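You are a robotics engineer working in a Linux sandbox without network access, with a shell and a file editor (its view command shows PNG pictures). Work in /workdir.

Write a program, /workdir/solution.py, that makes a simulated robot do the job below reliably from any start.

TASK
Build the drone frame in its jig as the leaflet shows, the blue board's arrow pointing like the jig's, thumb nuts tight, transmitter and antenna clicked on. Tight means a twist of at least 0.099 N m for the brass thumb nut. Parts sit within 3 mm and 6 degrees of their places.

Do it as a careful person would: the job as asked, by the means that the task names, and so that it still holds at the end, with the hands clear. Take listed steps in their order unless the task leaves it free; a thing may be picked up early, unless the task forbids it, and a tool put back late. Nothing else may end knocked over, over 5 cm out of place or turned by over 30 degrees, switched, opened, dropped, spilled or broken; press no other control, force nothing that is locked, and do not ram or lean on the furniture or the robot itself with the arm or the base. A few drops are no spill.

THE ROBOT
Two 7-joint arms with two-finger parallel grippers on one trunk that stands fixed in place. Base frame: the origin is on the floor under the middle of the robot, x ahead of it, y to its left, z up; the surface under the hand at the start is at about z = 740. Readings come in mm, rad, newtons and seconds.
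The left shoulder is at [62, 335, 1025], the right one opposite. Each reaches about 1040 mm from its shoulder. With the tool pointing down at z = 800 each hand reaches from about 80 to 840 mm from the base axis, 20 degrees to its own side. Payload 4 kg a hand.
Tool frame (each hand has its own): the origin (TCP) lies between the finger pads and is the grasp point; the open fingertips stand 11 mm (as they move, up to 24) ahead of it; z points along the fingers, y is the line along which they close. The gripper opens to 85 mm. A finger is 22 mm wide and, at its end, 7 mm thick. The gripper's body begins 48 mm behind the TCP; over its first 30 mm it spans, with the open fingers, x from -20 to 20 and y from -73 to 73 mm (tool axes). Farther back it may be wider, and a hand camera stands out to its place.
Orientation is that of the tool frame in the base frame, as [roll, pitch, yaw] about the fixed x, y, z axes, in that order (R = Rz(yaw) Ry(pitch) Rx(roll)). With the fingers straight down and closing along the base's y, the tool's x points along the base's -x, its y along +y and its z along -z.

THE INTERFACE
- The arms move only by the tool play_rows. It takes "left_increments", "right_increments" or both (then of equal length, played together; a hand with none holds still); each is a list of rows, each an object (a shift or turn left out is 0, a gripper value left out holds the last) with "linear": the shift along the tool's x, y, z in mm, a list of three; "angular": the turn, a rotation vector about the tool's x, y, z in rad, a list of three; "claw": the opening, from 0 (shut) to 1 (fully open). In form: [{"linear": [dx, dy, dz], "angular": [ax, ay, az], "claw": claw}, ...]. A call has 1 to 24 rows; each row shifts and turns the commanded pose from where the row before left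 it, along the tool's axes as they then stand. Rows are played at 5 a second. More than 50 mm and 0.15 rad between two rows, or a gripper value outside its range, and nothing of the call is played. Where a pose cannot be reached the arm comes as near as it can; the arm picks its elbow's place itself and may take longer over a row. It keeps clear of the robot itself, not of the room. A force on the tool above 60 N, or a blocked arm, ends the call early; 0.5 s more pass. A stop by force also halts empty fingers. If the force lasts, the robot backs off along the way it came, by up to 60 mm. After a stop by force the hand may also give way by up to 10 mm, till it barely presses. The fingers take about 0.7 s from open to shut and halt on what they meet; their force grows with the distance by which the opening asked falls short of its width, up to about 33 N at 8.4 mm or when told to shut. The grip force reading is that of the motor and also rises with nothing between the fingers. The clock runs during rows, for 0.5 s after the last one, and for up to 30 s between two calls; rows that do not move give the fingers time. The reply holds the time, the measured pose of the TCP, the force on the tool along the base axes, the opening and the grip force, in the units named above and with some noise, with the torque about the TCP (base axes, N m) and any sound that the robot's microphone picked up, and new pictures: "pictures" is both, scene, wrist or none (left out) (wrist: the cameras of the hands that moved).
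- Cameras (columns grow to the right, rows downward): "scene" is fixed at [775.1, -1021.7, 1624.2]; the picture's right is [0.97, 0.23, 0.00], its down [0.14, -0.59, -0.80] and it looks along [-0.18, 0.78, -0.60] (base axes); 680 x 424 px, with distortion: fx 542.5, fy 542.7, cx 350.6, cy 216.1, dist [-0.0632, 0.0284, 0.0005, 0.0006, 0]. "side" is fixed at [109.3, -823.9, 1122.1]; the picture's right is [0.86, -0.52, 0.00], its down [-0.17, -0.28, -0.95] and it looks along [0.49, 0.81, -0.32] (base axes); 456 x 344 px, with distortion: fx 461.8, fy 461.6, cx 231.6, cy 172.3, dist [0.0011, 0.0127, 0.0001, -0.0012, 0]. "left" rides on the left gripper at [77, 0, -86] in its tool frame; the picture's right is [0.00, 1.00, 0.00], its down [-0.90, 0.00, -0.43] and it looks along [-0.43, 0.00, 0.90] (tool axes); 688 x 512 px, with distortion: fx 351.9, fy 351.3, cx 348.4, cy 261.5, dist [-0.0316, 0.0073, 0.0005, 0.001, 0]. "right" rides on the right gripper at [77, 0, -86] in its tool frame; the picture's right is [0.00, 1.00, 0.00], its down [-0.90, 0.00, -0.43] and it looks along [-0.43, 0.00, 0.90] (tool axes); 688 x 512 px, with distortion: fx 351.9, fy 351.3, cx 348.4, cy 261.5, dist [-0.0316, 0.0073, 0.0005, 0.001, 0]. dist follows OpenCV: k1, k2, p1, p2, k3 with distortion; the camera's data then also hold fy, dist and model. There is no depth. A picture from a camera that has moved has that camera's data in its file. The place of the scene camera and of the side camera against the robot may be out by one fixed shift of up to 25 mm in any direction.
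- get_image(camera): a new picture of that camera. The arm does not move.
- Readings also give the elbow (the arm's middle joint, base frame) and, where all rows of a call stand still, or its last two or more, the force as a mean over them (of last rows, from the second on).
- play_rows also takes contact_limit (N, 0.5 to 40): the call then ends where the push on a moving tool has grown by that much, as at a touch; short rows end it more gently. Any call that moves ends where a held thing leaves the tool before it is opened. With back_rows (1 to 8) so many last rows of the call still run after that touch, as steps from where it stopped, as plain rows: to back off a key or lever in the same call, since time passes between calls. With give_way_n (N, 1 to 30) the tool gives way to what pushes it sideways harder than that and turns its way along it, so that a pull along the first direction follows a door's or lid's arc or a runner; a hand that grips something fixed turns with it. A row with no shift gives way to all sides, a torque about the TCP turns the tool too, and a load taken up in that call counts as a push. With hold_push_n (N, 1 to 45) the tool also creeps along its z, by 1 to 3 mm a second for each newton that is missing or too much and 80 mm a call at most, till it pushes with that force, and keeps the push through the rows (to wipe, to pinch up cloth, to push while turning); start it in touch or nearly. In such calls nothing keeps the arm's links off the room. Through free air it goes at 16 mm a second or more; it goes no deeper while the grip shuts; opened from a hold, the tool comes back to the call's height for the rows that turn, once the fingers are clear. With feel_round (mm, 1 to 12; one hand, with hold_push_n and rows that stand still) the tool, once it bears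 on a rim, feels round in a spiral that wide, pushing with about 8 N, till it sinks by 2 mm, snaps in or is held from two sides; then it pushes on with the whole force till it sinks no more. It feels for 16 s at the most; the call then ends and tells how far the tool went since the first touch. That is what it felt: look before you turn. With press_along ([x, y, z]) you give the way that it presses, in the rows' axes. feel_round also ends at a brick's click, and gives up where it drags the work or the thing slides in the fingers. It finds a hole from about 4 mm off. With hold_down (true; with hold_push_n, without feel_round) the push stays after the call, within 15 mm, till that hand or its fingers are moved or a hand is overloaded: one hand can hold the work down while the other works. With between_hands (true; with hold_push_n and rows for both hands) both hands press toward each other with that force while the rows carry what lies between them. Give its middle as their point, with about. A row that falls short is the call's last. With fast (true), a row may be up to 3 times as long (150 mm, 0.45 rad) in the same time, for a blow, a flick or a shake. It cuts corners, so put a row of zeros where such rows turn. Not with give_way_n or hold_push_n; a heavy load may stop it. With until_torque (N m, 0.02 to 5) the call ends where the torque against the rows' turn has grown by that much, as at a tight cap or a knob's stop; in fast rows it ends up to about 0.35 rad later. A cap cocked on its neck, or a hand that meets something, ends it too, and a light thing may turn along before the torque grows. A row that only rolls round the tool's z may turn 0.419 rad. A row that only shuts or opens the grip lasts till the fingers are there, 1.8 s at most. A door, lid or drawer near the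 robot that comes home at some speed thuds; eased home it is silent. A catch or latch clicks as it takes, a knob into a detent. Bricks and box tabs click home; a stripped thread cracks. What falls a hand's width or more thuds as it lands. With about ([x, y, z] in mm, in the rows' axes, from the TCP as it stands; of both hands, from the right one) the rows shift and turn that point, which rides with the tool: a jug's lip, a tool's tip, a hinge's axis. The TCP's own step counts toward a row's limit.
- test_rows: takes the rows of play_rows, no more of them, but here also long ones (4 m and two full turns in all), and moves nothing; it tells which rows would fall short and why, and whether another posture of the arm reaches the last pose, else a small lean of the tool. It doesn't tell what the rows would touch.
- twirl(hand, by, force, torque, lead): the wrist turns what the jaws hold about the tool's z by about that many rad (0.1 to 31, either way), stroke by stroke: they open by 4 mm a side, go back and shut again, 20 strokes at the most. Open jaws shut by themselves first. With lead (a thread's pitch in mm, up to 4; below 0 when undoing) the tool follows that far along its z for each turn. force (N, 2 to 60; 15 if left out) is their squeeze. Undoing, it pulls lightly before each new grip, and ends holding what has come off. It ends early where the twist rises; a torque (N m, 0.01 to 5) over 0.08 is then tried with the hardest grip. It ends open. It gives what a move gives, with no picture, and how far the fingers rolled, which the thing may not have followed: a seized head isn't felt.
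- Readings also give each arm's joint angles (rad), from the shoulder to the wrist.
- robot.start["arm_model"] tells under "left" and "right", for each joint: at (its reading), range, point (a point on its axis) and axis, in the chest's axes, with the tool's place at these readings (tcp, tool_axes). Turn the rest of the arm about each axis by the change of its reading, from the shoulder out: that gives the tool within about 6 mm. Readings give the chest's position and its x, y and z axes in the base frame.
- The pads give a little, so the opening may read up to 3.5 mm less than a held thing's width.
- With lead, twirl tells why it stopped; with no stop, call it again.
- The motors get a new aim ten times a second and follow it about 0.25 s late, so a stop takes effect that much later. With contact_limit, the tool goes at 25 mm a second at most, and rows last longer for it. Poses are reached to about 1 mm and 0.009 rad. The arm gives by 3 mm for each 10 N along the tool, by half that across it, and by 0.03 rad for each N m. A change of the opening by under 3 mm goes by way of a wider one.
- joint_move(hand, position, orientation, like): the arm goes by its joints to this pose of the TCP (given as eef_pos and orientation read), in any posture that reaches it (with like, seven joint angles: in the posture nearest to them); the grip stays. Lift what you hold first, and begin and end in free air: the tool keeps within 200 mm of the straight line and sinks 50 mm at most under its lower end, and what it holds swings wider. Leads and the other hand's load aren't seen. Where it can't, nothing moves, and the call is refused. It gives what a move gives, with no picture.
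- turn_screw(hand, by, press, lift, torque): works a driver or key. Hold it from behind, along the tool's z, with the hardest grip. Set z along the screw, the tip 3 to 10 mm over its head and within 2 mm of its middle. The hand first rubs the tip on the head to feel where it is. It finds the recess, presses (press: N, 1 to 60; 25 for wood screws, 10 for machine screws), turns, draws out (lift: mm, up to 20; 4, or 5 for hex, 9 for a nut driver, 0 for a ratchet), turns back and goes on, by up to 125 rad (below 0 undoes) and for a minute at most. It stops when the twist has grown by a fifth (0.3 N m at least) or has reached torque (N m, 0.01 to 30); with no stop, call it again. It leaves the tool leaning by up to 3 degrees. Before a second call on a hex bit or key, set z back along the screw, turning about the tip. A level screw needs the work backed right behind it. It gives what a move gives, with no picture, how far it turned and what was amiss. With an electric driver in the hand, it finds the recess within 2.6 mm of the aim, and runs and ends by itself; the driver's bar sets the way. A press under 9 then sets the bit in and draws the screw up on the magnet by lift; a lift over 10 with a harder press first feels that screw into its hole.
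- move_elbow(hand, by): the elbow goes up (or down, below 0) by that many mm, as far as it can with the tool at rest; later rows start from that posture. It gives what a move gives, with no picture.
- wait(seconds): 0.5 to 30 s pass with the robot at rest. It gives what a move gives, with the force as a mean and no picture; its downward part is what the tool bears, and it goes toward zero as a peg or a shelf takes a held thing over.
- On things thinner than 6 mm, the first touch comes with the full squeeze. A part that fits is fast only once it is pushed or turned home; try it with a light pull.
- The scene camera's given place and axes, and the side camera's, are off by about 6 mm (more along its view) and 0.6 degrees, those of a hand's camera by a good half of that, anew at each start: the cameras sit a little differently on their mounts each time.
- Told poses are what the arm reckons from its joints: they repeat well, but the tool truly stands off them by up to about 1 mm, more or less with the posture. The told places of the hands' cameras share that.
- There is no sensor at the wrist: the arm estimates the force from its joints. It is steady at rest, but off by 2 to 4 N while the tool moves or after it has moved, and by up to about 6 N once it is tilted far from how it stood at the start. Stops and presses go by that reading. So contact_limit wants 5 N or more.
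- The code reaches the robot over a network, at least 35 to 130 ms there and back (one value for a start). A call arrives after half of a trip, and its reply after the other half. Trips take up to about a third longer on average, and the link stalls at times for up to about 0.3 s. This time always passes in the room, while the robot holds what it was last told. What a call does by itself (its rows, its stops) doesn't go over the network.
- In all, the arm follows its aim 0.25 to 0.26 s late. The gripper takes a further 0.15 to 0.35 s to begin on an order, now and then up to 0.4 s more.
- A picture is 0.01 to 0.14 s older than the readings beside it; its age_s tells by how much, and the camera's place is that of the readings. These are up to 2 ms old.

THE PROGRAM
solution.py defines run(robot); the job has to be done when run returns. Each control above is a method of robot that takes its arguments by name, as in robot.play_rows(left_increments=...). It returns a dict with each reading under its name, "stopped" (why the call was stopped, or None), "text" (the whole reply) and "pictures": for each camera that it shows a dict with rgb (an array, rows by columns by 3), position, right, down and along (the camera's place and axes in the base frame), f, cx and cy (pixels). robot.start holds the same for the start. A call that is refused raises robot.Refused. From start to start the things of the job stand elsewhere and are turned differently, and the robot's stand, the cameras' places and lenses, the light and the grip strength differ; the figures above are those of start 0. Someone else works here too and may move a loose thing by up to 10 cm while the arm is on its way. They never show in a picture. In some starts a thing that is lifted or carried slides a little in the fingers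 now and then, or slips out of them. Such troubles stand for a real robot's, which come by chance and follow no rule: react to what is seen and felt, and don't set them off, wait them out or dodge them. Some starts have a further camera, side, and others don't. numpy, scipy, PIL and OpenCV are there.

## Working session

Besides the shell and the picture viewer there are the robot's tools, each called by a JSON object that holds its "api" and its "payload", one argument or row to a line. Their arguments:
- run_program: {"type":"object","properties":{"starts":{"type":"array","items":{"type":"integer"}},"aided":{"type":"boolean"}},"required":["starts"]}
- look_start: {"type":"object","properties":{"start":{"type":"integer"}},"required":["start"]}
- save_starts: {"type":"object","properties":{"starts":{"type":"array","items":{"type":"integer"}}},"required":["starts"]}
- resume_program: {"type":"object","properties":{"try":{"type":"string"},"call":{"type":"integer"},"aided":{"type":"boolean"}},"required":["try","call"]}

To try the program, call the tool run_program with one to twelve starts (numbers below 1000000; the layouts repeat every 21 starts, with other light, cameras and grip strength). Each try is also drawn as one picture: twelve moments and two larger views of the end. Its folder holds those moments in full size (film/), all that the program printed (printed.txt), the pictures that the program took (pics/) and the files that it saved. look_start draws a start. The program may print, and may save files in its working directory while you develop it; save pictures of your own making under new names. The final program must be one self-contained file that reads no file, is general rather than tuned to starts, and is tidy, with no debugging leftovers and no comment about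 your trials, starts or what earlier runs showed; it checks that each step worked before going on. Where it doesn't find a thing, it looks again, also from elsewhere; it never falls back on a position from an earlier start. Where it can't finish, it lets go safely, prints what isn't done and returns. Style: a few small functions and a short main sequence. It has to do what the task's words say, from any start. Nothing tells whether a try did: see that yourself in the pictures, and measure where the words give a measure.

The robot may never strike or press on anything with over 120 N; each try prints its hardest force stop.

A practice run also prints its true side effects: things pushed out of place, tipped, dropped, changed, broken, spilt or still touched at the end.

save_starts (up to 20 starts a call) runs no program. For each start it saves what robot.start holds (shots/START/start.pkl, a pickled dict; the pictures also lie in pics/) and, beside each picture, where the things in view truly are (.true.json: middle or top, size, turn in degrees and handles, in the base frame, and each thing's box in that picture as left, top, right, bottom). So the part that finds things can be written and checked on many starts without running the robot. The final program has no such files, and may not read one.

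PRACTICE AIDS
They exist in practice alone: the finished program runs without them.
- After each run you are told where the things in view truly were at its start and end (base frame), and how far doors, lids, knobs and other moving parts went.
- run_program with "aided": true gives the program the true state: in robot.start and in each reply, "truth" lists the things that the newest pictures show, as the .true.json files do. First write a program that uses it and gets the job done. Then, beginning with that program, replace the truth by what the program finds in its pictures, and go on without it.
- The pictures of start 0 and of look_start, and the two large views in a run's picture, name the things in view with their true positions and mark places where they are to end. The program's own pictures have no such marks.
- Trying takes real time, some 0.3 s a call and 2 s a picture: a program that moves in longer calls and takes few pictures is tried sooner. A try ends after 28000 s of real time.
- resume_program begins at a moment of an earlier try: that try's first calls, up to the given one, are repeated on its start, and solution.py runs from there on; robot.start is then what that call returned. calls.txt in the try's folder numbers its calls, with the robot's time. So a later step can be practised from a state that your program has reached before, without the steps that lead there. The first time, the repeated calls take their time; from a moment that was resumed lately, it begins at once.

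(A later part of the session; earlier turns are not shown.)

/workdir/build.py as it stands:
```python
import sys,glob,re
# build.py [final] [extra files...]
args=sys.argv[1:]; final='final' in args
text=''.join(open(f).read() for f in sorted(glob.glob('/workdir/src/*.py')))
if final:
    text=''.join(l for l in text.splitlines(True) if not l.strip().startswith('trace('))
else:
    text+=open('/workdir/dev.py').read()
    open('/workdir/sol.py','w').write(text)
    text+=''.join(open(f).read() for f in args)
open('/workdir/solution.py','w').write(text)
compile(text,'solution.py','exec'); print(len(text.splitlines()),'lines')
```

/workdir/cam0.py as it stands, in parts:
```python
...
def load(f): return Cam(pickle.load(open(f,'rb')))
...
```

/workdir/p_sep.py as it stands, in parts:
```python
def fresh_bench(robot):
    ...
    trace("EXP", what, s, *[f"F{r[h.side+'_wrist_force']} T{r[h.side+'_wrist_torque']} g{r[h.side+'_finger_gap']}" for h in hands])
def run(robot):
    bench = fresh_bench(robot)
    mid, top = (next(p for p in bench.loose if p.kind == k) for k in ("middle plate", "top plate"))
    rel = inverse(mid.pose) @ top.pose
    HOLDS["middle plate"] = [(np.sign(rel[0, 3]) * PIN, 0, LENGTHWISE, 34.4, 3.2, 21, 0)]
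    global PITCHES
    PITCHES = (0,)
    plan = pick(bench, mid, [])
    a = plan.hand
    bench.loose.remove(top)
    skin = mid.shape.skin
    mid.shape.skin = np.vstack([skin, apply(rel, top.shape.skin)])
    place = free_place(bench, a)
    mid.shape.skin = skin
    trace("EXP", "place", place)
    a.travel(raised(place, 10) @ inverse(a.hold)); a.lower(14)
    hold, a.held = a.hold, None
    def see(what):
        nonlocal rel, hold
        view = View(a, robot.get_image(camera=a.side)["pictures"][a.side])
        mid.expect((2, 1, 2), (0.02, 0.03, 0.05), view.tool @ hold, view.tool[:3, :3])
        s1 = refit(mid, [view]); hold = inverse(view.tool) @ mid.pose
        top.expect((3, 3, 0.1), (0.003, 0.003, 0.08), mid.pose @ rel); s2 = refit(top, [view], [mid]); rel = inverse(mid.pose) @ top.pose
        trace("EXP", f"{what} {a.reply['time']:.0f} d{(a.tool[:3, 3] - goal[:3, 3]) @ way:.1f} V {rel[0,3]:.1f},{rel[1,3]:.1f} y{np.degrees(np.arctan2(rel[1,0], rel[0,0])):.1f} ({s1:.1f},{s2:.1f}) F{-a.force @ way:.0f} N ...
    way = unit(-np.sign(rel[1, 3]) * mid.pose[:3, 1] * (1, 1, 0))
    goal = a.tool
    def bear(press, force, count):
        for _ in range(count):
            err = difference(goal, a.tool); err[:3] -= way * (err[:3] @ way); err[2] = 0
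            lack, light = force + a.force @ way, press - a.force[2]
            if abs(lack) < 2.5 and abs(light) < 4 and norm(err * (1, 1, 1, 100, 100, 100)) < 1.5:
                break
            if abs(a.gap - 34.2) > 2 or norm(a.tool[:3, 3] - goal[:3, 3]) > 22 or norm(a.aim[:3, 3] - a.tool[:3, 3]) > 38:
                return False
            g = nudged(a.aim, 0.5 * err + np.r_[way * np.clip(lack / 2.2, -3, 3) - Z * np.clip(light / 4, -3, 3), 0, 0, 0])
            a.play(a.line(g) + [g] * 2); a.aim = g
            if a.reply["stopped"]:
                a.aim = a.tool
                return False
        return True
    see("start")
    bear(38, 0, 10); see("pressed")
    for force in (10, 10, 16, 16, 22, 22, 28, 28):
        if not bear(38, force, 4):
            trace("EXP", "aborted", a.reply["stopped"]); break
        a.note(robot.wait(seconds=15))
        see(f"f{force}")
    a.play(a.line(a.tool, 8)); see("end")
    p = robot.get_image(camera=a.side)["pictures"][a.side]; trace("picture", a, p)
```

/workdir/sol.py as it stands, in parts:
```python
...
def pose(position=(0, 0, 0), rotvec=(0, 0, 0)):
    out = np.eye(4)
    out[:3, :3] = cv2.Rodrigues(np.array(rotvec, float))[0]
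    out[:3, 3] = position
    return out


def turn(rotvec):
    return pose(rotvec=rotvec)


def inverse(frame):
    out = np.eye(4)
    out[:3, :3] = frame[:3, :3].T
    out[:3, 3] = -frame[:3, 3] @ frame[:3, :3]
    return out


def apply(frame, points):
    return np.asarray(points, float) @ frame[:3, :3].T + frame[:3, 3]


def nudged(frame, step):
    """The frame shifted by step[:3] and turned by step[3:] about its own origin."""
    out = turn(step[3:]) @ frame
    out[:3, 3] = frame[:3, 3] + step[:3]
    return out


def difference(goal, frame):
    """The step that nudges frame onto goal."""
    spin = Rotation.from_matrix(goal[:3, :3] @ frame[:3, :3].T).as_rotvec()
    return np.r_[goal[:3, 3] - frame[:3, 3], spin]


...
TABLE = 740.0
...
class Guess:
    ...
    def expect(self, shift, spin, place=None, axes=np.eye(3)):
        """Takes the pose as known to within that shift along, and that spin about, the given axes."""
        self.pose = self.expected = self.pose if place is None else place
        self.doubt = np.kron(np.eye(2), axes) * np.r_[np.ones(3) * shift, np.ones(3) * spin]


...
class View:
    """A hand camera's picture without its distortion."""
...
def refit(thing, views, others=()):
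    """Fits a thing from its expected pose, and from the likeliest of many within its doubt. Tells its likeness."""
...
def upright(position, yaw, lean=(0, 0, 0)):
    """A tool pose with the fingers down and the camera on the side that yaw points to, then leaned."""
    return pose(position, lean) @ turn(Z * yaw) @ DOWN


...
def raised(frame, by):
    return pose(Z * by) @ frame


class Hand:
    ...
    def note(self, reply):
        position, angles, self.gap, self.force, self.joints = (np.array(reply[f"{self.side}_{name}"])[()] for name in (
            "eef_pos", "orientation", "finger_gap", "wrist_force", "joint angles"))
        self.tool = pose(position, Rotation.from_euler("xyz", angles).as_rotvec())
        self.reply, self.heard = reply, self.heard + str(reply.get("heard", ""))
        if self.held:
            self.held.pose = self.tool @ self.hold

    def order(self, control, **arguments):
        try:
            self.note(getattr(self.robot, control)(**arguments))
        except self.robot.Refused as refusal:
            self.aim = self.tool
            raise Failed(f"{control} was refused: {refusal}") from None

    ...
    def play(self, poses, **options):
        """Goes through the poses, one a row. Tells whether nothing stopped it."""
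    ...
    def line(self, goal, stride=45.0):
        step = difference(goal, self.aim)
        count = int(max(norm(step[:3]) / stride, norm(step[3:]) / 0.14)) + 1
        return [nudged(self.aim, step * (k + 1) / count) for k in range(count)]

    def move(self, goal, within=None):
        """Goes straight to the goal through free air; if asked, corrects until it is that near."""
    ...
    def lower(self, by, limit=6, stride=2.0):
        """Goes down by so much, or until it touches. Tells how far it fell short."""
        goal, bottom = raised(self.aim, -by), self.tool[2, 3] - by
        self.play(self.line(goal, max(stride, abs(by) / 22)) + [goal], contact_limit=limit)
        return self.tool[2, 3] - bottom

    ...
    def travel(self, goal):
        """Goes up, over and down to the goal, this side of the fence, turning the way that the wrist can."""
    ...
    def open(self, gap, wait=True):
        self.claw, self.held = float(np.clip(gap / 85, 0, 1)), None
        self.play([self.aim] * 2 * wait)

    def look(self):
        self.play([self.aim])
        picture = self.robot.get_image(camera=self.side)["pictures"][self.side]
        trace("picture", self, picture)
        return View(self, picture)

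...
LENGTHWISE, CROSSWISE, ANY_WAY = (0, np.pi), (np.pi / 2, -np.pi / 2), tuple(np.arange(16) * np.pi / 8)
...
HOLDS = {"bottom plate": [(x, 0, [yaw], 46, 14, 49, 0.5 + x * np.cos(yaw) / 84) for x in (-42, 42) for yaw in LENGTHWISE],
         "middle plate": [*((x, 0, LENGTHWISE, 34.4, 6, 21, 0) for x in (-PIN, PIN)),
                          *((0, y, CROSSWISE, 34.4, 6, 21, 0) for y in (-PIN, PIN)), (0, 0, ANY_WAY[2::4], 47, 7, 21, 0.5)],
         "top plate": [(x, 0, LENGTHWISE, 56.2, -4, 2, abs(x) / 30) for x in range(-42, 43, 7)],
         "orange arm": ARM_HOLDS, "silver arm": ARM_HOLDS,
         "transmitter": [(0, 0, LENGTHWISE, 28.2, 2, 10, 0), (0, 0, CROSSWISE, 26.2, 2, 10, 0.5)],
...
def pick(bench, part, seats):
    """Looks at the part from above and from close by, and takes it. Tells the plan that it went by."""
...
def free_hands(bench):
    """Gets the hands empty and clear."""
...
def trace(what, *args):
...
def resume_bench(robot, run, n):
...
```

View /workdir/view/a.png

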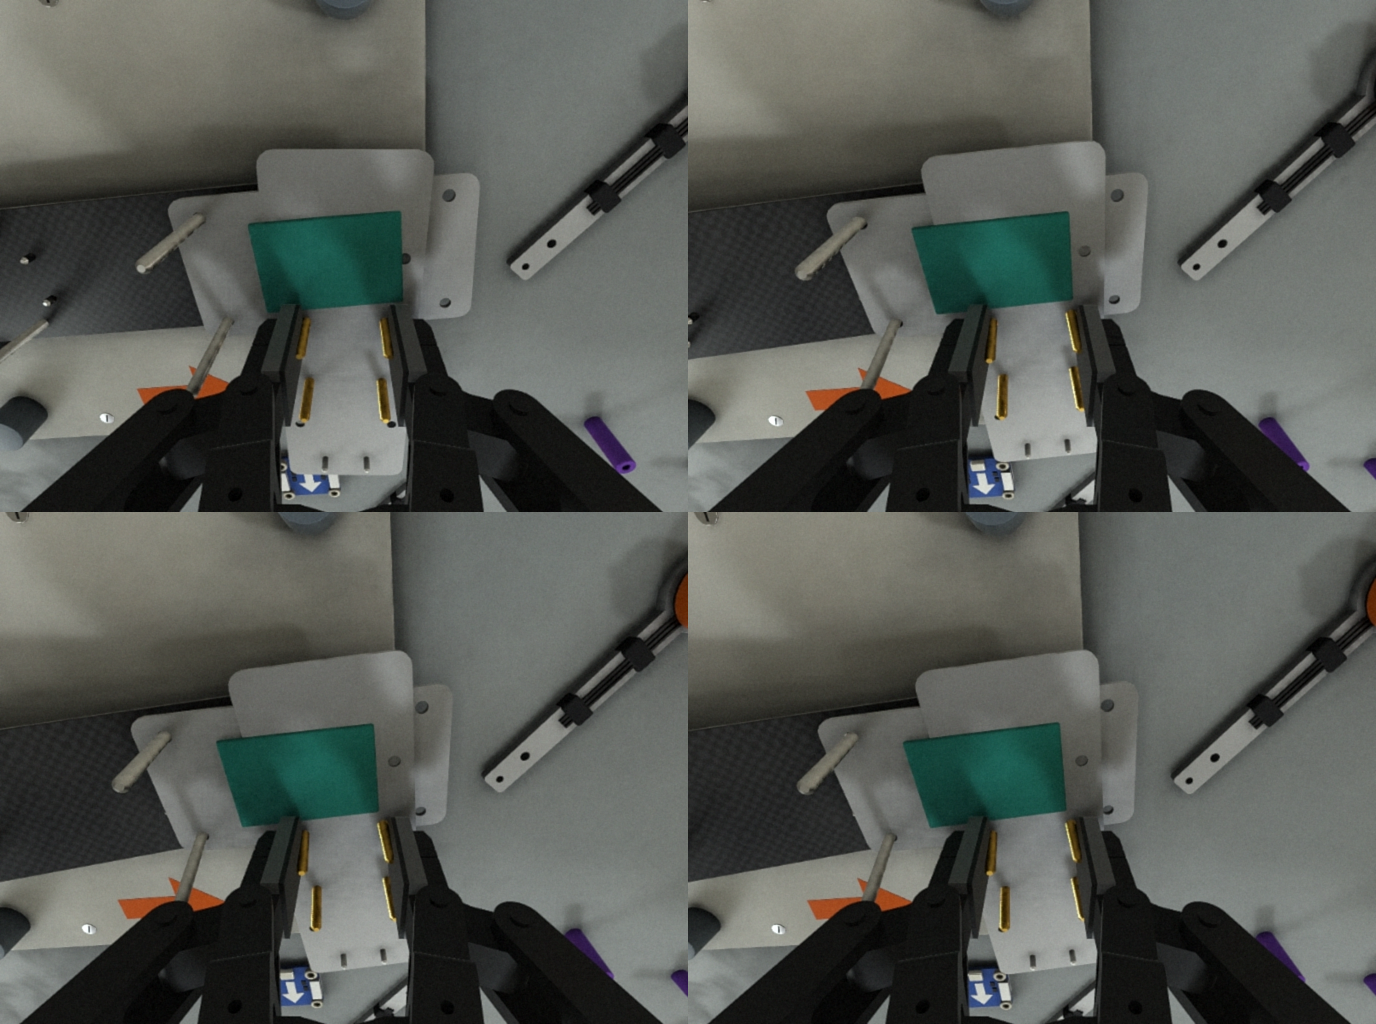

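```bash
cd /workdir && cp p_sep.py p_sep_029.py && python - <<'E'
head=open('p_sep_028.py').read().split('def run(robot):')[0]
open('p_sep.py','w').write(head+'''def run(robot):
    bench = fresh_bench(robot)
    mid, top = (next(p for p in bench.loose if p.kind == k) for k in ("middle plate", "top plate"))
    HOLDS["middle plate"] = [(0, 0, ANY_WAY[2::4], 47, 5, 21, 0.5)]
    for _ in range(4):
        try:
            plan = pick(bench, mid, []); break
        except Failed as e:
            trace("TROUBLE", e); free_hands(bench)
    rel = inverse(mid.pose) @ top.pose
    a = plan.hand
    a.travel(upright((480, 0.6 * a.shoulder[1], TABLE + 150), 0))
    hold = a.hold
    def see(what):
        nonlocal rel, hold
        view = a.look()
        best = []
        for pitch in (0, 0.04, -0.04):
            mid.expect((2, 1, 2), (0.05, 0.06, 0.05), view.tool @ turn(Y * pitch) @ hold, view.tool[:3, :3])
            best.append((refit(mid, [view]), mid.pose))
        s1, mid.pose = max(best, key=lambda b: b[0]); hold = inverse(view.tool) @ mid.pose
        top.expect((4, 4, 0.3), (0.003, 0.003, 0.08), mid.pose @ rel); s2 = refit(top, [view], [mid]); rel = inverse(mid.pose) @ top.pose
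        tr = {t["name"]: t for t in robot.get_image(camera="scene")["truth"]}
        m, t = tr["middle plate"], tr["top plate"]
        p = apply(turn(-Z * np.radians(m["yaw"])), np.subtract(t["centre"], m["centre"]))
        trace("EXP", f"{what} V {rel[0,3]:.1f},{rel[1,3]:.1f} y{np.degrees(np.arctan2(rel[1,0], rel[0,0])):.1f} ({s1:.1f},{s2:.1f}) true {p.round().tolist()} y{t['yaw']-m['yaw']:.0f} hold {hold[:3,3].round(1).tolist()} g{a.gap}")
        return p[2] < -40
    def shake(step, n, calls, **kw):
        for _ in range(calls):
            home = a.aim
            ks = np.tile(np.r_[1:n + 1, n - 1:-n - 1:-1, -n + 1:1], 24 // (4 * n))
            rows = [{"angular": [0, 0, float(d)], "claw": a.claw} for d in np.diff(np.r_[0, ks]) * step]
            a.order("play_rows", **{f"{a.side}_increments": rows}, **kw)
            trace("play", a, len(rows), kw)
    see("start")
    for step, n, calls, kw in ((0.418, 2, 4, {}), (0.418, 3, 4, {}), (0.418, 1, 4, {}), (0.449, 2, 4, dict(fast=True)), (0.9, 2, 4, dict(fast=True)), (0.418, 2, 12, {}), (0.418, 2, 12, {})):
        try:
            shake(step, n, calls, **kw)
        except Failed as e:
            trace("TROUBLE", e); continue
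        if see(f"{step} {n} {'F' if kw else ''}"):
            break
''')
E
export OMP_NUM_THREADS=1 OPENBLAS_NUM_THREADS=1; python build.py p_sep.py
```

```text
1620 lines
```

{"api": "run_program", "payload": {
  "starts": [154,157,149,167],
  "aided": true
}}

```text
start 154: the program ran to its end; ended at 338 s after 78 calls; force stops 0; side effects: fr mid is still touched; picture: runs/030_start154/film.png
truly, at the start (base frame, mm): bottom plate middle [455.0, 236.0, 765.0], turned 84.0 degrees; middle plate middle [724.0, 339.0, 764.0], turned -18.0 degrees; top plate middle [764.0, 332.0, 754.0], turned -103.0 degrees; orange motor arm middle [352.0, -297.0, 757.0], turned 54.0 degrees; orange motor arm middle [653.0, -112.0, 757.0], turned -45.0 degrees; silver motor arm middle [694.0, -377.0, 757.0], turned 20.0 degrees; silver motor arm middle [426.0, -1.0, 757.0], turned 141.0 degrees; purple spacer middle [720.0, -304.0, 763.0], turned 3.0 degrees; purple spacer middle [582.0, -339.0, 755.0], turned -134.0 degrees; purple spacer middle [496.0, -131.0, 755.0], turned 89.0 degrees; purple spacer middle [447.0, -213.0, 755.0], turned 162.0 degrees; red speed controller middle [523.0, 498.0, 754.0], turned -113.0 degrees; blue flight controller middle [722.0, 233.0, 749.0], turned -165.0 degrees; orange camera middle [838.0, 484.0, 750.0], turned -7.0 degrees; brass thumb nut middle [488.0, -340.0, 745.0], turned 120.0 degrees; brass thumb nut middle [733.0, -215.0, 747.0], turned 43.0 degrees
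truly, at the end (base frame, mm): bottom plate middle [455.0, 236.0, 765.0], turned 84.0 degrees; middle plate middle [476.0, 202.0, 866.0], turned -45.0 degrees; top plate middle [508.0, 178.0, 855.0], turned -130.0 degrees; orange motor arm middle [352.0, -297.0, 757.0], turned 54.0 degrees; orange motor arm middle [653.0, -112.0, 757.0], turned -45.0 degrees; silver motor arm middle [694.0, -377.0, 757.0], turned 20.0 degrees; silver motor arm middle [426.0, -1.0, 757.0], turned 141.0 degrees; purple spacer middle [720.0, -304.0, 763.0], turned 3.0 degrees; purple spacer middle [582.0, -339.0, 755.0], turned -134.0 degrees; purple spacer middle [496.0, -131.0, 755.0], turned 89.0 degrees; purple spacer middle [447.0, -213.0, 755.0], turned 162.0 degrees; red speed controller middle [523.0, 498.0, 754.0], turned -113.0 degrees; blue flight controller middle [722.0, 233.0, 749.0], turned -165.0 degrees; orange camera middle [838.0, 484.0, 750.0], turned -7.0 degrees; brass thumb nut middle [488.0, -340.0, 745.0], turned 120.0 degrees; brass thumb nut middle [781.0, -45.0, 745.0], turned 25.0 degrees

start 157: the program ran to its end; ended at 338 s after 78 calls; force stops 0; side effects: fr mid is still touched; picture: runs/030_start157/film.png
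truly, at the start (base frame, mm): bottom plate middle [389.0, 275.0, 777.0], turned -158.0 degrees; middle plate middle [585.0, 260.0, 765.0], turned -164.0 degrees; top plate middle [599.0, 308.0, 754.0], turned -81.0 degrees; orange motor arm middle [392.0, 35.0, 757.0], turned 114.0 degrees; orange motor arm middle [464.0, -179.0, 757.0], turned 0.0 degrees; silver motor arm middle [692.0, -157.0, 757.0], turned -52.0 degrees; silver motor arm middle [865.0, -249.0, 757.0], turned -153.0 degrees; purple spacer middle [635.0, -292.0, 763.0], turned -154.0 degrees; purple spacer middle [556.0, -174.0, 755.0], turned 149.0 degrees; purple spacer middle [479.0, -9.0, 755.0], turned 59.0 degrees; purple spacer middle [731.0, -416.0, 755.0], turned 135.0 degrees; red speed controller middle [589.0, 423.0, 754.0], turned -98.0 degrees; blue flight controller middle [983.0, 415.0, 744.0], turned 124.0 degrees; orange camera middle [812.0, 335.0, 750.0], turned -102.0 degrees; brass thumb nut middle [618.0, -125.0, 745.0], turned 90.0 degrees; brass thumb nut middle [771.0, -308.0, 745.0], turned 44.0 degrees
truly, at the end (base frame, mm): bottom plate middle [389.0, 275.0, 777.0], turned -158.0 degrees; middle plate middle [476.0, 201.0, 867.0], turned 135.0 degrees; top plate middle [525.0, 212.0, 855.0], turned -142.0 degrees; orange motor arm middle [392.0, 35.0, 757.0], turned 114.0 degrees; orange motor arm middle [464.0, -179.0, 757.0], turned 0.0 degrees; silver motor arm middle [692.0, -157.0, 757.0], turned -52.0 degrees; silver motor arm middle [865.0, -249.0, 757.0], turned -153.0 degrees; purple spacer middle [635.0, -292.0, 763.0], turned -154.0 degrees; purple spacer middle [556.0, -174.0, 755.0], turned 149.0 degrees; purple spacer middle [479.0, -9.0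, 755.0], turned 59.0 degrees; purple spacer middle [731.0, -416.0, 755.0], turned 135.0 degrees; red speed controller middle [589.0, 423.0, 754.0], turned -98.0 degrees; blue flight controller middle [983.0, 415.0, 744.0], turned 124.0 degrees; orange camera middle [812.0, 335.0, 750.0], turned -102.0 degrees; brass thumb nut middle [618.0, -125.0, 745.0], turned 90.0 degrees; brass thumb nut middle [771.0, -308.0, 745.0], turned 44.0 degrees

start 149: the program ran to its end; ended at 339 s after 77 calls; force stops 0; side effects: fr mid is still touched; picture: runs/030_start149/film.png
truly, at the start (base frame, mm): bottom plate middle [452.0, 237.0, 770.0], turned 2.0 degrees; middle plate middle [677.0, 336.0, 764.0], turned -163.0 degrees; top plate middle [722.0, 372.0, 754.0], turned -91.0 degrees; orange motor arm middle [606.0, -320.0, 757.0], turned -180.0 degrees; orange motor arm middle [463.0, 103.0, 757.0], turned 91.0 degrees; silver motor arm middle [611.0, -119.0, 757.0], turned -94.0 degrees; silver motor arm middle [788.0, -167.0, 757.0], turned -6.0 degrees; purple spacer middle [526.0, -270.0, 755.0], turned 9.0 degrees; purple spacer middle [616.0, -232.0, 763.0], turned -147.0 degrees; purple spacer middle [336.0, -163.0, 755.0], turned 170.0 degrees; purple spacer middle [669.0, -55.0, 755.0], turned 61.0 degrees; red speed controller middle [460.0, 493.0, 754.0], turned -89.0 degrees; blue flight controller middle [722.0, 474.0, 744.0], turned -157.0 degrees; orange camera middle [371.0, 389.0, 750.0], turned 101.0 degrees; brass thumb nut middle [445.0, -26.0, 745.0], turned -102.0 degrees; brass thumb nut middle [421.0, -86.0, 745.0], turned 153.0 degrees
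truly, at the end (base frame, mm): bottom plate middle [452.0, 237.0, 770.0], turned 2.0 degrees; middle plate middle [476.0, 202.0, 867.0], turned 135.0 degrees; top plate middle [530.0, 180.0, 854.0], turned -153.0 degrees; orange motor arm middle [606.0, -320.0, 757.0], turned -180.0 degrees; orange motor arm middle [463.0, 103.0, 757.0], turned 91.0 degrees; silver motor arm middle [611.0, -119.0, 757.0], turned -94.0 degrees; silver motor arm middle [788.0, -167.0, 757.0], turned -6.0 degrees; purple spacer middle [526.0, -270.0, 755.0], turned 9.0 degrees; purple spacer middle [616.0, -232.0, 763.0], turned -147.0 degrees; purple spacer middle [336.0, -163.0, 755.0], turned 170.0 degrees; purple spacer middle [669.0, -55.0, 755.0], turned 61.0 degrees; red speed controller middle [460.0, 493.0, 754.0], turned -89.0 degrees; blue flight controller middle [722.0, 474.0, 744.0], turned -157.0 degrees; orange camera middle [371.0, 389.0, 750.0], turned 101.0 degrees; brass thumb nut middle [445.0, -26.0, 745.0], turned -102.0 degrees; brass thumb nut middle [421.0, -86.0, 745.0], turned 153.0 degrees

start 167: the program ran to its end; ended at 334 s after 75 calls; force stops 0; side effects: fr mid is still touched; picture: runs/030_start167/film.png
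truly, at the start (base frame, mm): bottom plate middle [385.0, 259.0, 765.0], turned -34.0 degrees; middle plate middle [652.0, 315.0, 765.0], turned -155.0 degrees; top plate middle [653.0, 325.0, 754.0], turned -82.0 degrees; orange motor arm middle [399.0, -46.0, 757.0], turned 0.0 degrees; orange motor arm middle [719.0, -142.0, 757.0], turned 0.0 degrees; silver motor arm middle [600.0, -141.0, 757.0], turned -75.0 degrees; silver motor arm middle [420.0, 47.0, 757.0], turned 49.0 degrees; purple spacer middle [655.0, -356.0, 755.0], turned 130.0 degrees; purple spacer middle [820.0, -160.0, 755.0], turned -105.0 degrees; purple spacer middle [745.0, -340.0, 755.0], turned 120.0 degrees; purple spacer middle [573.0, -45.0, 755.0], turned 137.0 degrees; red speed controller middle [449.0, 507.0, 754.0], turned -86.0 degrees; blue flight controller middle [675.0, 466.0, 744.0], turned 94.0 degrees; orange camera middle [794.0, 370.0, 750.0], turned 168.0 degrees; brass thumb nut middle [807.0, -326.0, 745.0], turned 88.0 degrees; brass thumb nut middle [752.0, -80.0, 745.0], turned -101.0 degrees
truly, at the end (base frame, mm): bottom plate middle [385.0, 259.0, 765.0], turned -34.0 degrees; middle plate middle [478.0, 200.0, 867.0], turned 133.0 degrees; top plate middle [488.0, 203.0, 855.0], turned -154.0 degrees; orange motor arm middle [399.0, -46.0, 757.0], turned 0.0 degrees; orange motor arm middle [719.0, -142.0, 757.0], turned 0.0 degrees; silver motor arm middle [600.0, -141.0, 757.0], turned -75.0 degrees; silver motor arm middle [420.0, 47.0, 757.0], turned 49.0 degrees; purple spacer middle [655.0, -356.0, 755.0], turned 130.0 degrees; purple spacer middle [820.0, -160.0, 755.0], turned -105.0 degrees; purple spacer middle [745.0, -340.0, 755.0],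 turned 120.0 degrees; purple spacer middle [573.0, -45.0, 755.0], turned 137.0 degrees; red speed controller middle [449.0, 507.0, 754.0], turned -86.0 degrees; blue flight controller middle [675.0, 466.0, 744.0], turned 94.0 degrees; orange camera middle [794.0, 370.0, 750.0], turned 168.0 degrees; brass thumb nut middle [807.0, -326.0, 745.0], turned 88.0 degrees; brass thumb nut middle [752.0, -80.0, 745.0], turned -101.0 degrees
```

```bash
cd /workdir && W=170 ./ex 030
```

```text
== runs/030_start149
30.9 start V -53.7,-22.4 y71.7 (0.4,0.7) true [-54,-22,-11] y-289 hold [-0,0.3,27] g46.8
62.0 0.418 2  V -53.7,-22.4 y71.7 (0.3,0.7) true [-54,-21,-11] y-288 hold [-0.4,0.3,27.8] g46.8
92.7 0.418 3  V -53.7,-22.4 y71.7 (0.3,0.7) true [-54,-22,-12] y-288 hold [-0.7,0.2,28.6] g46.4
123.9 0.418 1  V -53.8,-22.4 y71.7 (0.4,0.8) true [-54,-22,-12] y-288 hold [-1.1,0.2,29.2] g46.4
158.8 0.449 2 F V -53.7,-22.4 y71.6 (0.3,0.7) true [-54,-23,-11] y-288 hold [-1.5,0.2,30.2] g46.4
158.8 TROUBLE play_rows was refused: row 1 steps farther than a row can; nothing moved
248.3 0.418 2  V -53.7,-22.4 y71.7 (0.4,0.7) true [-53,-22,-12] y-288 hold [-2.7,0.2,32.5] g46.4
337.8 0.418 2  V -53.7,-22.4 y71.7 (0.3,0.7) true [-54,-23,-13] y-288 hold [-3.9,0.1,34.8] g46.4
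== runs/030_start154
31.0 start V 39.7,5.5 y-84.7 (0.2,0.6) true [40,5,-10] y-85 hold [0.4,-0,26.9] g46.3
62.0 0.418 2  V 39.6,5.5 y-84.8 (0.2,0.7) true [39,5,-10] y-85 hold [0,-0,27.6] g46.3
93.0 0.418 3  V 39.7,5.5 y-84.8 (0.2,0.7) true [40,6,-10] y-85 hold [-0.2,-0.1,28.5] g46.3
124.0 0.418 1  V 39.7,5.6 y-84.8 (0.3,0.7) true [40,5,-10] y-85 hold [-0.6,-0.1,29.1] g46.3
158.6 0.449 2 F V 39.7,5.6 y-84.8 (0.2,0.7) true [40,6,-11] y-85 hold [-1.1,-0.1,30.1] g46.3
158.6 TROUBLE play_rows was refused: row 1 steps farther than a row can; nothing moved
248.0 0.418 2  V 39.7,5.7 y-84.9 (0.2,0.7) true [40,6,-11] y-85 hold [-2.3,-0.1,32.4] g46.3
337.4 0.418 2  V 39.8,5.8 y-84.9 (0.2,0.7) true [40,6,-11] y-85 hold [-3.5,-0.2,34.8] g46.3
== runs/030_start157
32.2 start V -27.1,-42.2 y83.5 (0.4,0.8) true [-27,-42,-9] y-277 hold [0,-0.1,26.8] g46.3
62.8 0.418 2  V -27.1,-42.2 y83.4 (0.4,0.8) true [-27,-42,-11] y-276 hold [-0.4,-0.2,27.6] g46.3
93.5 0.418 3  V -27.1,-42.2 y83.4 (0.4,0.8) true [-27,-42,-11] y-277 hold [-0.7,-0.1,28.4] g46.3
124.2 0.418 1  V -27.1,-42.3 y83.5 (0.4,0.8) true [-27,-42,-10] y-277 hold [-1,-0.2,29.1] g46.3
158.8 0.449 2 F V -27.1,-42.2 y83.4 (0.4,0.8) true [-27,-42,-10] y-277 hold [-1.5,-0.2,30] g46.3
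158.8 TROUBLE play_rows was refused: row 1 steps farther than a row can; nothing moved
247.6 0.418 2  V -27.1,-42.3 y83.4 (0.4,0.8) true [-26,-42,-11] y-277 hold [-2.7,-0.2,32.4] g46.3
336.8 0.418 2  V -27.2,-42.3 y83.4 (0.4,0.8) true [-27,-42,-12] y-277 hold [-3.9,-0.3,34.8] g46.3
== runs/030_start167
29.4 start V -4.9,-9.0 y73.3 (0.4,0.6) true [-5,-9,-11] y-287 hold [0.5,-0,26.7] g46.5
60.1 0.418 2  V -4.8,-9.0 y73.2 (0.4,0.6) true [-4,-8,-11] y-287 hold [0.1,-0,27.5] g46.5
90.8 0.418 3  V -4.8,-9.0 y73.4 (0.4,0.6) true [-5,-9,-11] y-287 hold [-0.1,0,28.4] g46.5
122.0 0.418 1  V -4.8,-9.0 y73.3 (0.4,0.7) true [-5,-9,-11] y-286 hold [-0.6,-0,29.1] g46.5
156.1 0.449 2 F V -4.8,-9.0 y73.3 (0.4,0.7) true [-5,-9,-11] y-286 hold [-1.1,0,30.1] g46.5
156.1 TROUBLE play_rows was refused: row 1 steps farther than a row can; nothing moved
244.4 0.418 2  V -4.7,-9.0 y73.4 (0.4,0.7) true [-4,-9,-11] y-287 hold [-2.4,0.1,32.7] g46.5
332.9 0.418 2  V -4.8,-9.1 y73.3 (0.4,0.7) true [-5,-9,-12] y-287 hold [-3.8,0.1,35.3] g46.5
```

```bash
cd /workdir && ls runs/030_start149/film | head -20; sed -n '/start V/,$p' runs/030_start149/log.txt | cut -c1-200 | head -8; python - <<'E'
import pickle
d=pickle.load(open('/workdir/shots/2/start.pkl','rb'))
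print(d['arm_model']['left'].keys()); print(d['arm_model']['left']['range'])
E
```

```text
00_0s.png
01_23s.png
02_39s.png
03_63s.png
04_84s.png
05_108s.png
06_125s.png
07_158s.png
08_189s.png
09_248s.png
10_278s.png
11_339s.png
   30.9 EXP start V -53.7,-22.4 y71.7 (0.4,0.7) true [-54.0, -22.0, -11.0] y-289 hold [-0.0, 0.3, 27.0] g46.8
   39.0    . l 24  [480.00 201.50 890.50 y-0.3 l-0.2,-0.1] e(0.21 0.15 0.29 -0.12 -0.07 -0.36) g46.8 F[0.2, -1.1, -2.1] q[0.3, 0.5, 0.1, 1.8, -0.0, 0.9, -0.2]  
   46.5    . l 24  [480.50 201.30 890.00 y0.1 l-0.3,-0.0] e(0.71 -0.05 -0.21 -0.18 0.05 0.05) g46.8 F[0.2, -0.8, -1.3] q[0.3, 0.5, 0.1, 1.8, -0.1, 0.9, -0.2]  
   53.9    . l 24  [480.40 201.40 890.00 y-0.3 l-0.1,0.0] e(0.61 0.05 -0.21 -0.01 0.05 -0.36) g46.8 F[-0.8, -0.7, -2.4] q[0.3, 0.5, 0.1, 1.8, -0.0, 0.9, -0.2]  
   61.2    . l 24  [480.30 201.60 889.80 y-0.1 l-0.1,0.1] e(0.51 0.25 -0.41 -0.01 0.16 -0.18) g46.8 F[-0.6, -0.5, -1.6] q[0.3, 0.5, 0.1, 1.8, -0.0, 0.9, -0.3]  
   62.0    . l 1  [480.40 201.30 890.20 y0.0 l-0.1,-0.0] e(0.61 -0.05 -0.01 -0.01 0.05 -0.07) g46.8 F[-0.7, -1.0, -1.1] q[0.3, 0.5, 0.1, 1.8, -0.0, 0.9, -0.3]  
   62.0    # picture 4
   62.0 EXP 0.418 2  V -53.7,-22.4 y71.7 (0.3,0.7) true [-54.0, -21.0, -11.0] y-288 hold [-0.4, 0.3, 27.8] g46.8
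dict_keys(['at', 'range', 'point', 'axis', 'slides', 'tcp', 'tool_axes'])
[[-3.05433, 3.05433], [-2.19911, 2.19911], [-3.05433, 3.05433], [0.03491, 2.53073], [-3.05433, 3.05433], [-2.04204, 2.04204], [-3.05433, 3.05433]]
```

View /workdir/runs/030_start149/film.png

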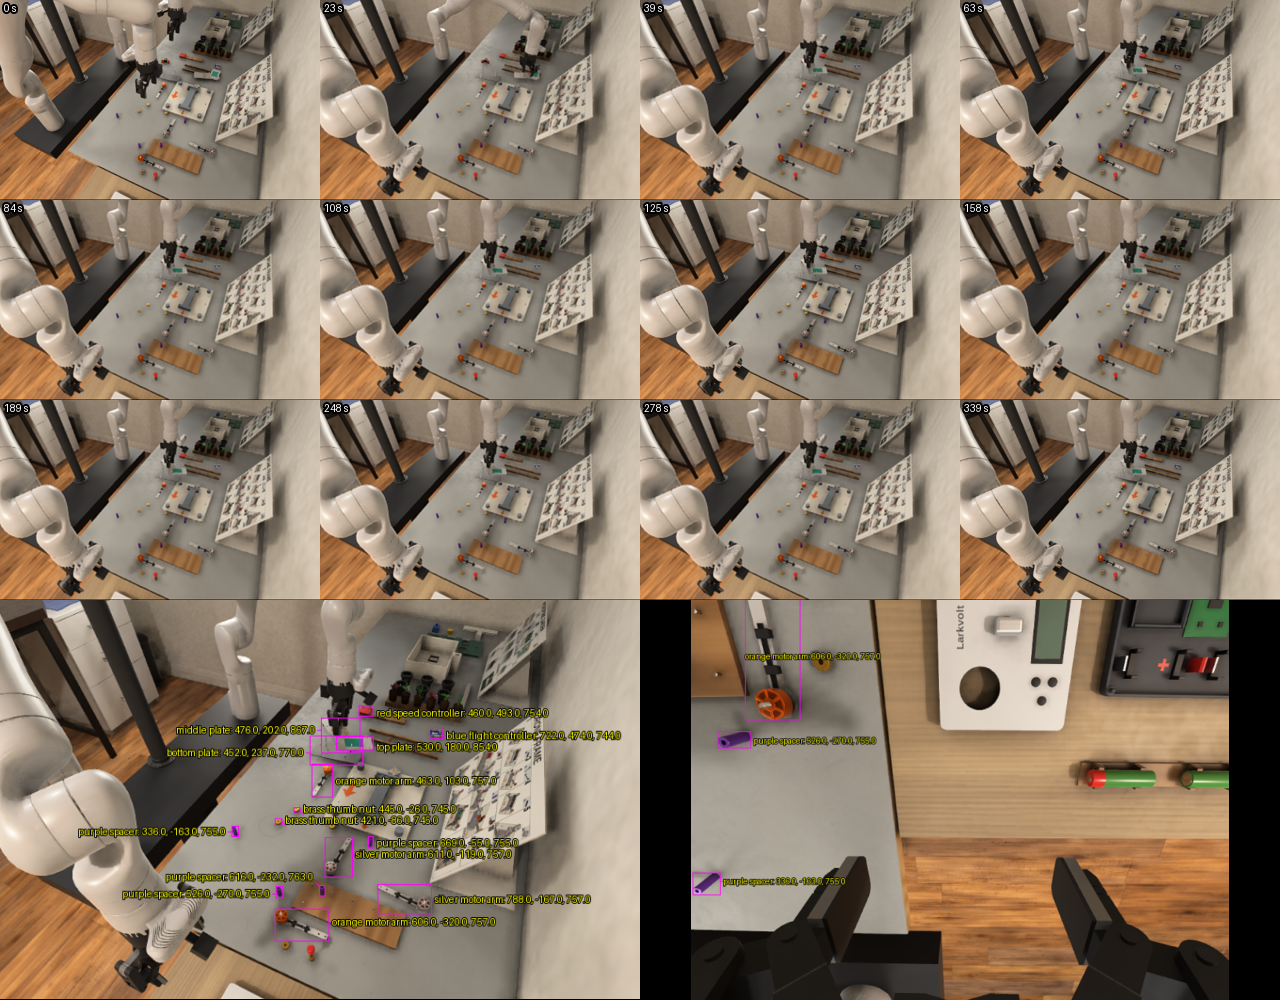

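```bash
cd /workdir; W=120 ./ex 028; W=130 ./ex 029 | head -50
```

```text
== runs/028_start154
== runs/028_start157
67.2 hook [-84.00 0.00 32.00 y180.0 t-0,0] 53.38 [-12.67 0.00 28.36 y0.0 l-0,11.5]
92.9 tipped 0.00
98.3 lowered 2.2 rel [-28,-42,-10] yaw 83 tilt 1,0 foot 771,770 F[0.2,2.9,3.7] T[-0.47,-0.06,0.18] g34.1
108.2 holding [-1.8,-2.2,8.9]
108.2 start V -26.4,-41.4 y83.7 (0.6,0.7) t1,1,0 z773 F5 g34.1 
115.9 131 d2.7 V -26.2,-41.2 y83.7 (0.6,0.6) t0,1,0 z773 F18 g34.1 
133.5 149 d2.7 V -26.2,-41.3 y83.5 (0.6,0.6) t1,1,0 z773 F19 g34.1 
133.5 166 d2.8 V -26.3,-41.4 y83.5 (0.6,0.7) t1,1,0 z773 F19 g34.1 
175.7 191 d3.1 V -26.5,-41.6 y83.3 (0.5,0.7) t1,1,0 z773 F28 g34.1 
193.7 aborted stopped in row 3 (left hand): the arm was blocked; the commanded pose is now the measured one
== runs/029_start154
25.2 place [370.00 -75.00 741.16 y-45.0 t0,0]
35.7 start 36 d0.0 V 39.6,5.8 y-84.6 (0.4,0.7) F2 N3 g34.1
45.8 pressed 46 d-0.1 V 39.7,5.5 y-84.9 (0.3,0.8) F-0 N34 g34.1
51.2 f10 67 d2.7 V 39.6,5.7 y-85.1 (0.4,0.8) F7 N35 g34.1
72.1 f10 88 d5.1 V 39.7,5.9 y-85.3 (0.4,0.8) F5 N36 g34.1
93.0 f16 109 d16.9 V 39.7,6.0 y-85.3 (0.4,0.8) F8 N38 g34.1
112.7 aborted None
114.1 end 114 d25.0 V 39.7,6.0 y-85.4 (0.4,0.8) F1 N3 g34.1
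== runs/029_start157
25.9 place [345.00 -125.00 742.34 y-157.5 t0,0]
36.9 start 37 d0.0 V -27,-42.8 y83.7 (0.5,0.6) F1 N-1 g34.1
47.8 pressed 48 d0.6 V -27,-42.5 y83.4 (0.5,0.7) F2 N34 g34.1
50.7 f10 66 d3.9 V -27,-42.5 y83.1 (0.5,0.7) F5 N38 g34.1
67.9 f10 83 d6.0 V -27,-42.5 y83.0 (0.6,0.7) F5 N38 g34.1
88.6 f16 104 d16.8 V -27.1,-42.6 y82.8 (0.6,0.7) F6 N37 g34.1
108.2 aborted None
109.5 end 110 d23.3 V -27.1,-42.5 y82.8 (0.6,0.7) F1 N-0 g34.1
== runs/029_start165
```

```bash
cd /workdir && tail -5 runs/028_start154/log.txt | cut -c1-200; tail -5 runs/028_start154/printed.txt; cat runs/029_start165/printed.txt | tail -5; tail -12 runs/027_start154/calls.txt | cut -c1-200 | head -3; sed -n '122,150p' runs/027_start154/calls.txt | cut -c1-160
```

```text
   73.6    . l 1  [739.40 334.50 787.30 y-18.1 l-0.2,-0.1] e(0.42 0.71 0.32 -0.17 -0.06 -0.22) g45.2 F[0.8, -1.0, 0.5] q[0.0, 1.1, 0.1, 0.8, -0.1, 1.2, 0.4]  
   74.3    . l 1  [739.00 333.30 786.30 y-18.1 l-0.2,-0.1] e(0.02 -0.49 -0.68 -0.17 -0.06 -0.22) g45.2 F[0.0, -0.4, 0.6] q[0.0, 1.1, 0.1, 0.8, -0.1, 1.2, 0.4]  
   75.9    . l 5 {'contact_limit': 6} [739.10 333.40 779.40 y-18.1 l-0.2,-0.1] e(0.11 -0.12 -0.20 -0.13 -0.05 -0.18) g45.2 F[2.9, 0.1, 1.4] q[0.0, 1.1, 0.1, 0.8, -0.1, 1.2, 0.4]  
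   77.3    . l 2  [739.00 333.50 780.20 y-18.1 l0.3,-0.2] e(0.01 -0.02 0.60 0.31 -0.20 -0.18) g34.1 F[1.5, 0.1, 1.2] q[0.0, 1.1, 0.1, 0.8, -0.1, 1.2, 0.4]  
   77.3 grasped [0.11, 0.0, -0.22]
           ~~~~~~^^^^^^^^^^^^^^^
  File "solution.py", line 747, in raised
    return pose(Z * by) @ frame
           ~~~~~~~~~~~~~^~~~~~~
ValueError: matmul: Input operand 1 does not have enough dimensions (has 0, gufunc core with signature (n?,k),(k,m?)->(n?,m?) requires 1)
    plan, views = best_plan(bench, part, seats), []
                  ~~~~~~~~~^^^^^^^^^^^^^^^^^^^^
  File "solution.py", line 1188, in best_plan
    raise Failed(f"the {part.kind} cannot be gripped")
<run_path>.Failed: the middle plate cannot be gripped
129 446.1 s get_image
130 447.3 s play_rows
131 448.5 s play_rows
122 352.6 s wait
123 383.2 s wait
124 383.3 s get_image
125 384.1 s get_image
126 414.7 s wait
127 445.3 s wait
128 445.4 s get_image
129 446.1 s get_image
130 447.3 s play_rows
131 448.5 s play_rows
132 449.7 s play_rows
133 480.3 s wait
134 510.9 s wait
135 510.9 s get_image
136 511.8 s get_image
137 513.0 s play_rows
138 514.1 s play_rows
139 515.3 s play_rows
140 515.3 s get_image
```

```bash
cd /workdir && grep -nE " (97\.[0-9]|130\.[0-9]|16[01]\.[0-9]|98\.[0-9]) s" runs/027_start154/calls.txt; cat > p_sep.py <<'E'


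def run(robot):
    bench = resume_bench(robot, "018_start154", 0)
    mid, top = (next(p for p in bench.loose if p.kind == k) for k in ("middle plate", "top plate"))
    a = bench.hands[0]; a.claw = 0.0
    rel = pose((39.7, 5.6, -1), Z * np.radians(-85)); hold = inverse(upright((15.25, 0, 26.64), 0))
    def see(what):
        nonlocal rel, hold
        r = robot.get_image(camera=a.side); view = View(a, r["pictures"][a.side])
        best = []
        for pitch in (0, 0.04, -0.04):
            mid.expect((2, 1, 2), (0.05, 0.06, 0.05), view.tool @ turn(Y * pitch) @ hold, view.tool[:3, :3])
            best.append((refit(mid, [view]), mid.pose))
        s1, mid.pose = max(best, key=lambda b: b[0]); hold = inverse(view.tool) @ mid.pose
        top.expect((2, 2, 0.1), (0.003, 0.003, 0.06), mid.pose @ rel); s2 = refit(top, [view], [mid]); rel = inverse(mid.pose) @ top.pose
        tr = {t["name"]: t for t in r["truth"]}
        trace("EXP", f"{what} {a.reply['time']:.0f} V {rel[0,3]:.1f},{rel[1,3]:.1f} y{np.degrees(np.arctan2(rel[1,0], rel[0,0])):.1f}", [tr[k]["tilt"] for k in ("middle plate", "top plate", "bottom plate") if k in tr], a.tool[:3, 3].round(1), inverse(hold), a.force, a.reply["left_wrist_torque"])
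    for k in range(16):
        a.note(robot.wait(seconds=5))
        see("w")
E
export OMP_NUM_THREADS=1 OPENBLAS_NUM_THREADS=1; python build.py p_sep.py
```

```text
75:75 97.7 s play_rows
76:76 97.8 s get_image
77:77 97.9 s get_image
78:78 98.5 s get_image
104:104 130.3 s play_rows
105:105 160.9 s wait
1577 lines
```

{"api": "resume_program", "payload": {
  "try": "027_start154",
  "call": 104,
  "aided": true
}}

```text
start 154: the program ran to its end; ended at 232 s after 32 calls; force stops 0; side effects: fr mid is still touched; fr top is still touched; picture: runs/031_start154/film.png
truly, at the start (base frame, mm): bottom plate middle [455.0, 236.0, 765.0], turned 84.0 degrees; middle plate middle [724.0, 339.0, 764.0], turned -18.0 degrees; top plate middle [764.0, 332.0, 754.0], turned -103.0 degrees; orange motor arm middle [352.0, -297.0, 757.0], turned 54.0 degrees; orange motor arm middle [653.0, -112.0, 757.0], turned -45.0 degrees; silver motor arm middle [694.0, -377.0, 757.0], turned 20.0 degrees; silver motor arm middle [426.0, -1.0, 757.0], turned 141.0 degrees; purple spacer middle [720.0, -304.0, 763.0], turned 3.0 degrees; purple spacer middle [582.0, -339.0, 755.0], turned -134.0 degrees; purple spacer middle [496.0, -131.0, 755.0], turned 89.0 degrees; purple spacer middle [447.0, -213.0, 755.0], turned 162.0 degrees; red speed controller middle [523.0, 498.0, 754.0], turned -113.0 degrees; blue flight controller middle [722.0, 233.0, 749.0], turned -165.0 degrees; orange camera middle [838.0, 484.0, 750.0], turned -7.0 degrees; brass thumb nut middle [488.0, -340.0, 745.0], turned 120.0 degrees; brass thumb nut middle [733.0, -215.0, 747.0], turned 43.0 degrees
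truly, at the end (base frame, mm): bottom plate middle [637.0, 97.0, 796.0], turned 90.0 degrees; middle plate middle [597.0, 2.0, 783.0], turned 2.0 degrees; top plate middle [637.0, 14.0, 777.0], turned -90.0 degrees; orange motor arm middle [352.0, -297.0, 757.0], turned 54.0 degrees; orange motor arm middle [653.0, -112.0, 757.0], turned -45.0 degrees; silver motor arm middle [694.0, -377.0, 757.0], turned 20.0 degrees; silver motor arm middle [426.0, -1.0, 757.0], turned 141.0 degrees; purple spacer middle [720.0, -304.0, 763.0], turned 3.0 degrees; purple spacer middle [582.0, -339.0, 755.0], turned -134.0 degrees; purple spacer middle [496.0, -131.0, 755.0], turned 89.0 degrees; purple spacer middle [447.0, -213.0, 755.0], turned 162.0 degrees; red speed controller middle [523.0, 498.0, 754.0], turned -113.0 degrees; blue flight controller middle [470.0, 50.0, 744.0], turned 180.0 degrees; orange camera middle [838.0, 484.0, 750.0], turned -7.0 degrees; brass thumb nut middle [488.0, -340.0, 745.0], turned 120.0 degrees; brass thumb nut middle [781.0, -45.0, 745.0], turned 25.0 degrees
```

```bash
cd /workdir && W=170 ./ex 031
```

```text
== runs/031_start154
0.0 w 137 V 39.7,6.8 y-86.8 [3,3,6] [612.5,8,801.4] [14.50 0.77 27.33 y-2.5 l-3,0.9] [0.8,33.7,5.6] [1.01,0.22,0.36]
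0.0 w 143 V 39.7,7.2 y-87.3 [3,3,5] [612.4,7.4,800.9] [14.64 0.94 27.29 y-2.9 l-3.4,1.5] [2,32.6,5.7] [1.02,0.22,0.40]
0.0 w 150 V 39.7,7.5 y-87.7 [3,3,6] [612.1,6.9,800.9] [14.77 0.86 27.28 y-3.3 l-3.2,2.1] [1.4,32.2,5.7] [0.91,0.17,0.33]
0.0 w 156 V 39.6,7.9 y-88.2 [4,4,6] [612,6.2,800.5] [14.86 0.92 27.27 y-3.6 l-3.2,2.6] [3.7,31.2,6.1] [0.91,0.57,0.32]
0.0 w 162 V 39.6,8.2 y-88.6 [4,4,6] [611.8,5.7,800.5] [14.96 0.84 27.29 y-3.9 l-3.1,3.1] [2.4,31.4,7.2] [0.87,0.30,0.34]
0.0 w 169 V 39.6,8.5 y-89.0 [4,4,6] [611.7,5.5,800.7] [15.05 0.82 27.21 y-4.2 l-3.1,3.5] [2.1,31,6.7] [0.88,0.22,0.36]
0.0 w 175 V 39.6,8.8 y-89.3 [5,5,6] [611.6,5.1,800.7] [15.13 0.83 27.33 y-4.5 l-3,3.8] [3.4,31.2,6.4] [0.72,0.55,0.33]
0.0 w 181 V 39.6,9.1 y-89.6 [5,5,6] [611.4,4.8,800.9] [15.18 0.76 27.28 y-4.8 l-2.9,4.2] [2.8,31.8,6.6] [0.53,0.44,0.31]
0.0 w 188 V 39.6,9.4 y-89.9 [5,5,6] [611.3,4.4,800.8] [15.27 0.81 27.30 y-5.0 l-2.9,4.4] [2.7,30.5,5.9] [0.62,0.47,0.32]
0.0 w 194 V 39.7,9.7 y-90.2 [5,5,6] [611.2,4.1,800.6] [15.31 0.80 27.27 y-5.3 l-2.8,4.7] [0.9,28.7,5.7] [0.90,0.26,0.45]
0.0 w 200 V 39.6,10.0 y-90.5 [5,5,6] [611.1,3.8,800.7] [15.32 0.78 27.33 y-5.5 l-2.7,4.8] [1,27.3,4.2] [1.03,0.26,0.48]
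0.0 w 206 V 39.7,10.2 y-90.7 [5,5,6] [610.9,3.3,800.9] [15.37 0.74 27.31 y-5.8 l-2.6,5] [0.6,27.3,2.9] [0.96,0.15,0.54]
0.0 w 213 V 39.7,10.5 y-91.0 [5,5,6] [610.8,3,801] [15.31 0.72 27.35 y-6.0 l-2.5,5] [1.8,26,5.1] [1.08,0.40,0.40]
0.0 w 219 V 39.8,10.8 y-91.3 [5,5,5] [610.8,2.8,800.8] [15.28 0.69 27.40 y-6.3 l-2.4,5.1] [2.2,25.6,3.7] [0.93,0.36,0.56]
0.0 w 226 V 39.8,11.0 y-91.5 [5,5,5] [610.7,2.5,800.8] [15.25 0.74 27.33 y-6.6 l-2.4,5.2] [1.7,25.5,3.9] [0.91,0.34,0.61]
0.0 w 232 V 39.8,11.1 y-91.5 [5,5,5] [610.7,2.4,800.8] [15.25 0.69 27.36 y-6.7 l-2.3,5.2] [1.1,26.4,4] [0.82,0.36,0.40]
```

```bash
cd /workdir; python - <<'E'
s=open('p_sep.py').read()
s=s[:s.index("    for k in range(16):")]
s+='''    way = -Y
    def bear(force, down=None):
        for _ in range(10):
            lack = force + a.force @ way
            dz = 0 if down is None else np.clip((a.force[2] - down) / 5, -1.5, 1.5)
            if abs(lack) < 2 and abs(dz) < 0.4:
                break
            g = nudged(a.aim, np.r_[way * np.clip(lack / 3, -4, 4) + dz * Z, 0.6 * difference(goal, a.tool)[3:]])
            a.play(a.line(g) + [g] * 2); a.aim = g
    def watch(what, n=3):
        see(what)
        for k in range(n):
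            a.note(robot.wait(seconds=8)); see(what)
    goal = a.tool
    a.open(42); a.open(0)
    hold = hold @ pose(-3 * Z)
    see("regripped"); see("regripped")
    bear(24)
    watch("high")
    a.play(a.line(goal, 8)); a.open(44); a.lower(10); a.move(raised(a.aim, 1.0)); a.open(0); goal = a.tool
    hold = hold @ pose(3 * Z)
    see("regripped"); see("regripped")
    bear(24)
    watch("low")
'''
open('p_sep.py','w').write(s)
E
export OMP_NUM_THREADS=1 OPENBLAS_NUM_THREADS=1; python build.py p_sep.py
```

```text
1598 lines
```

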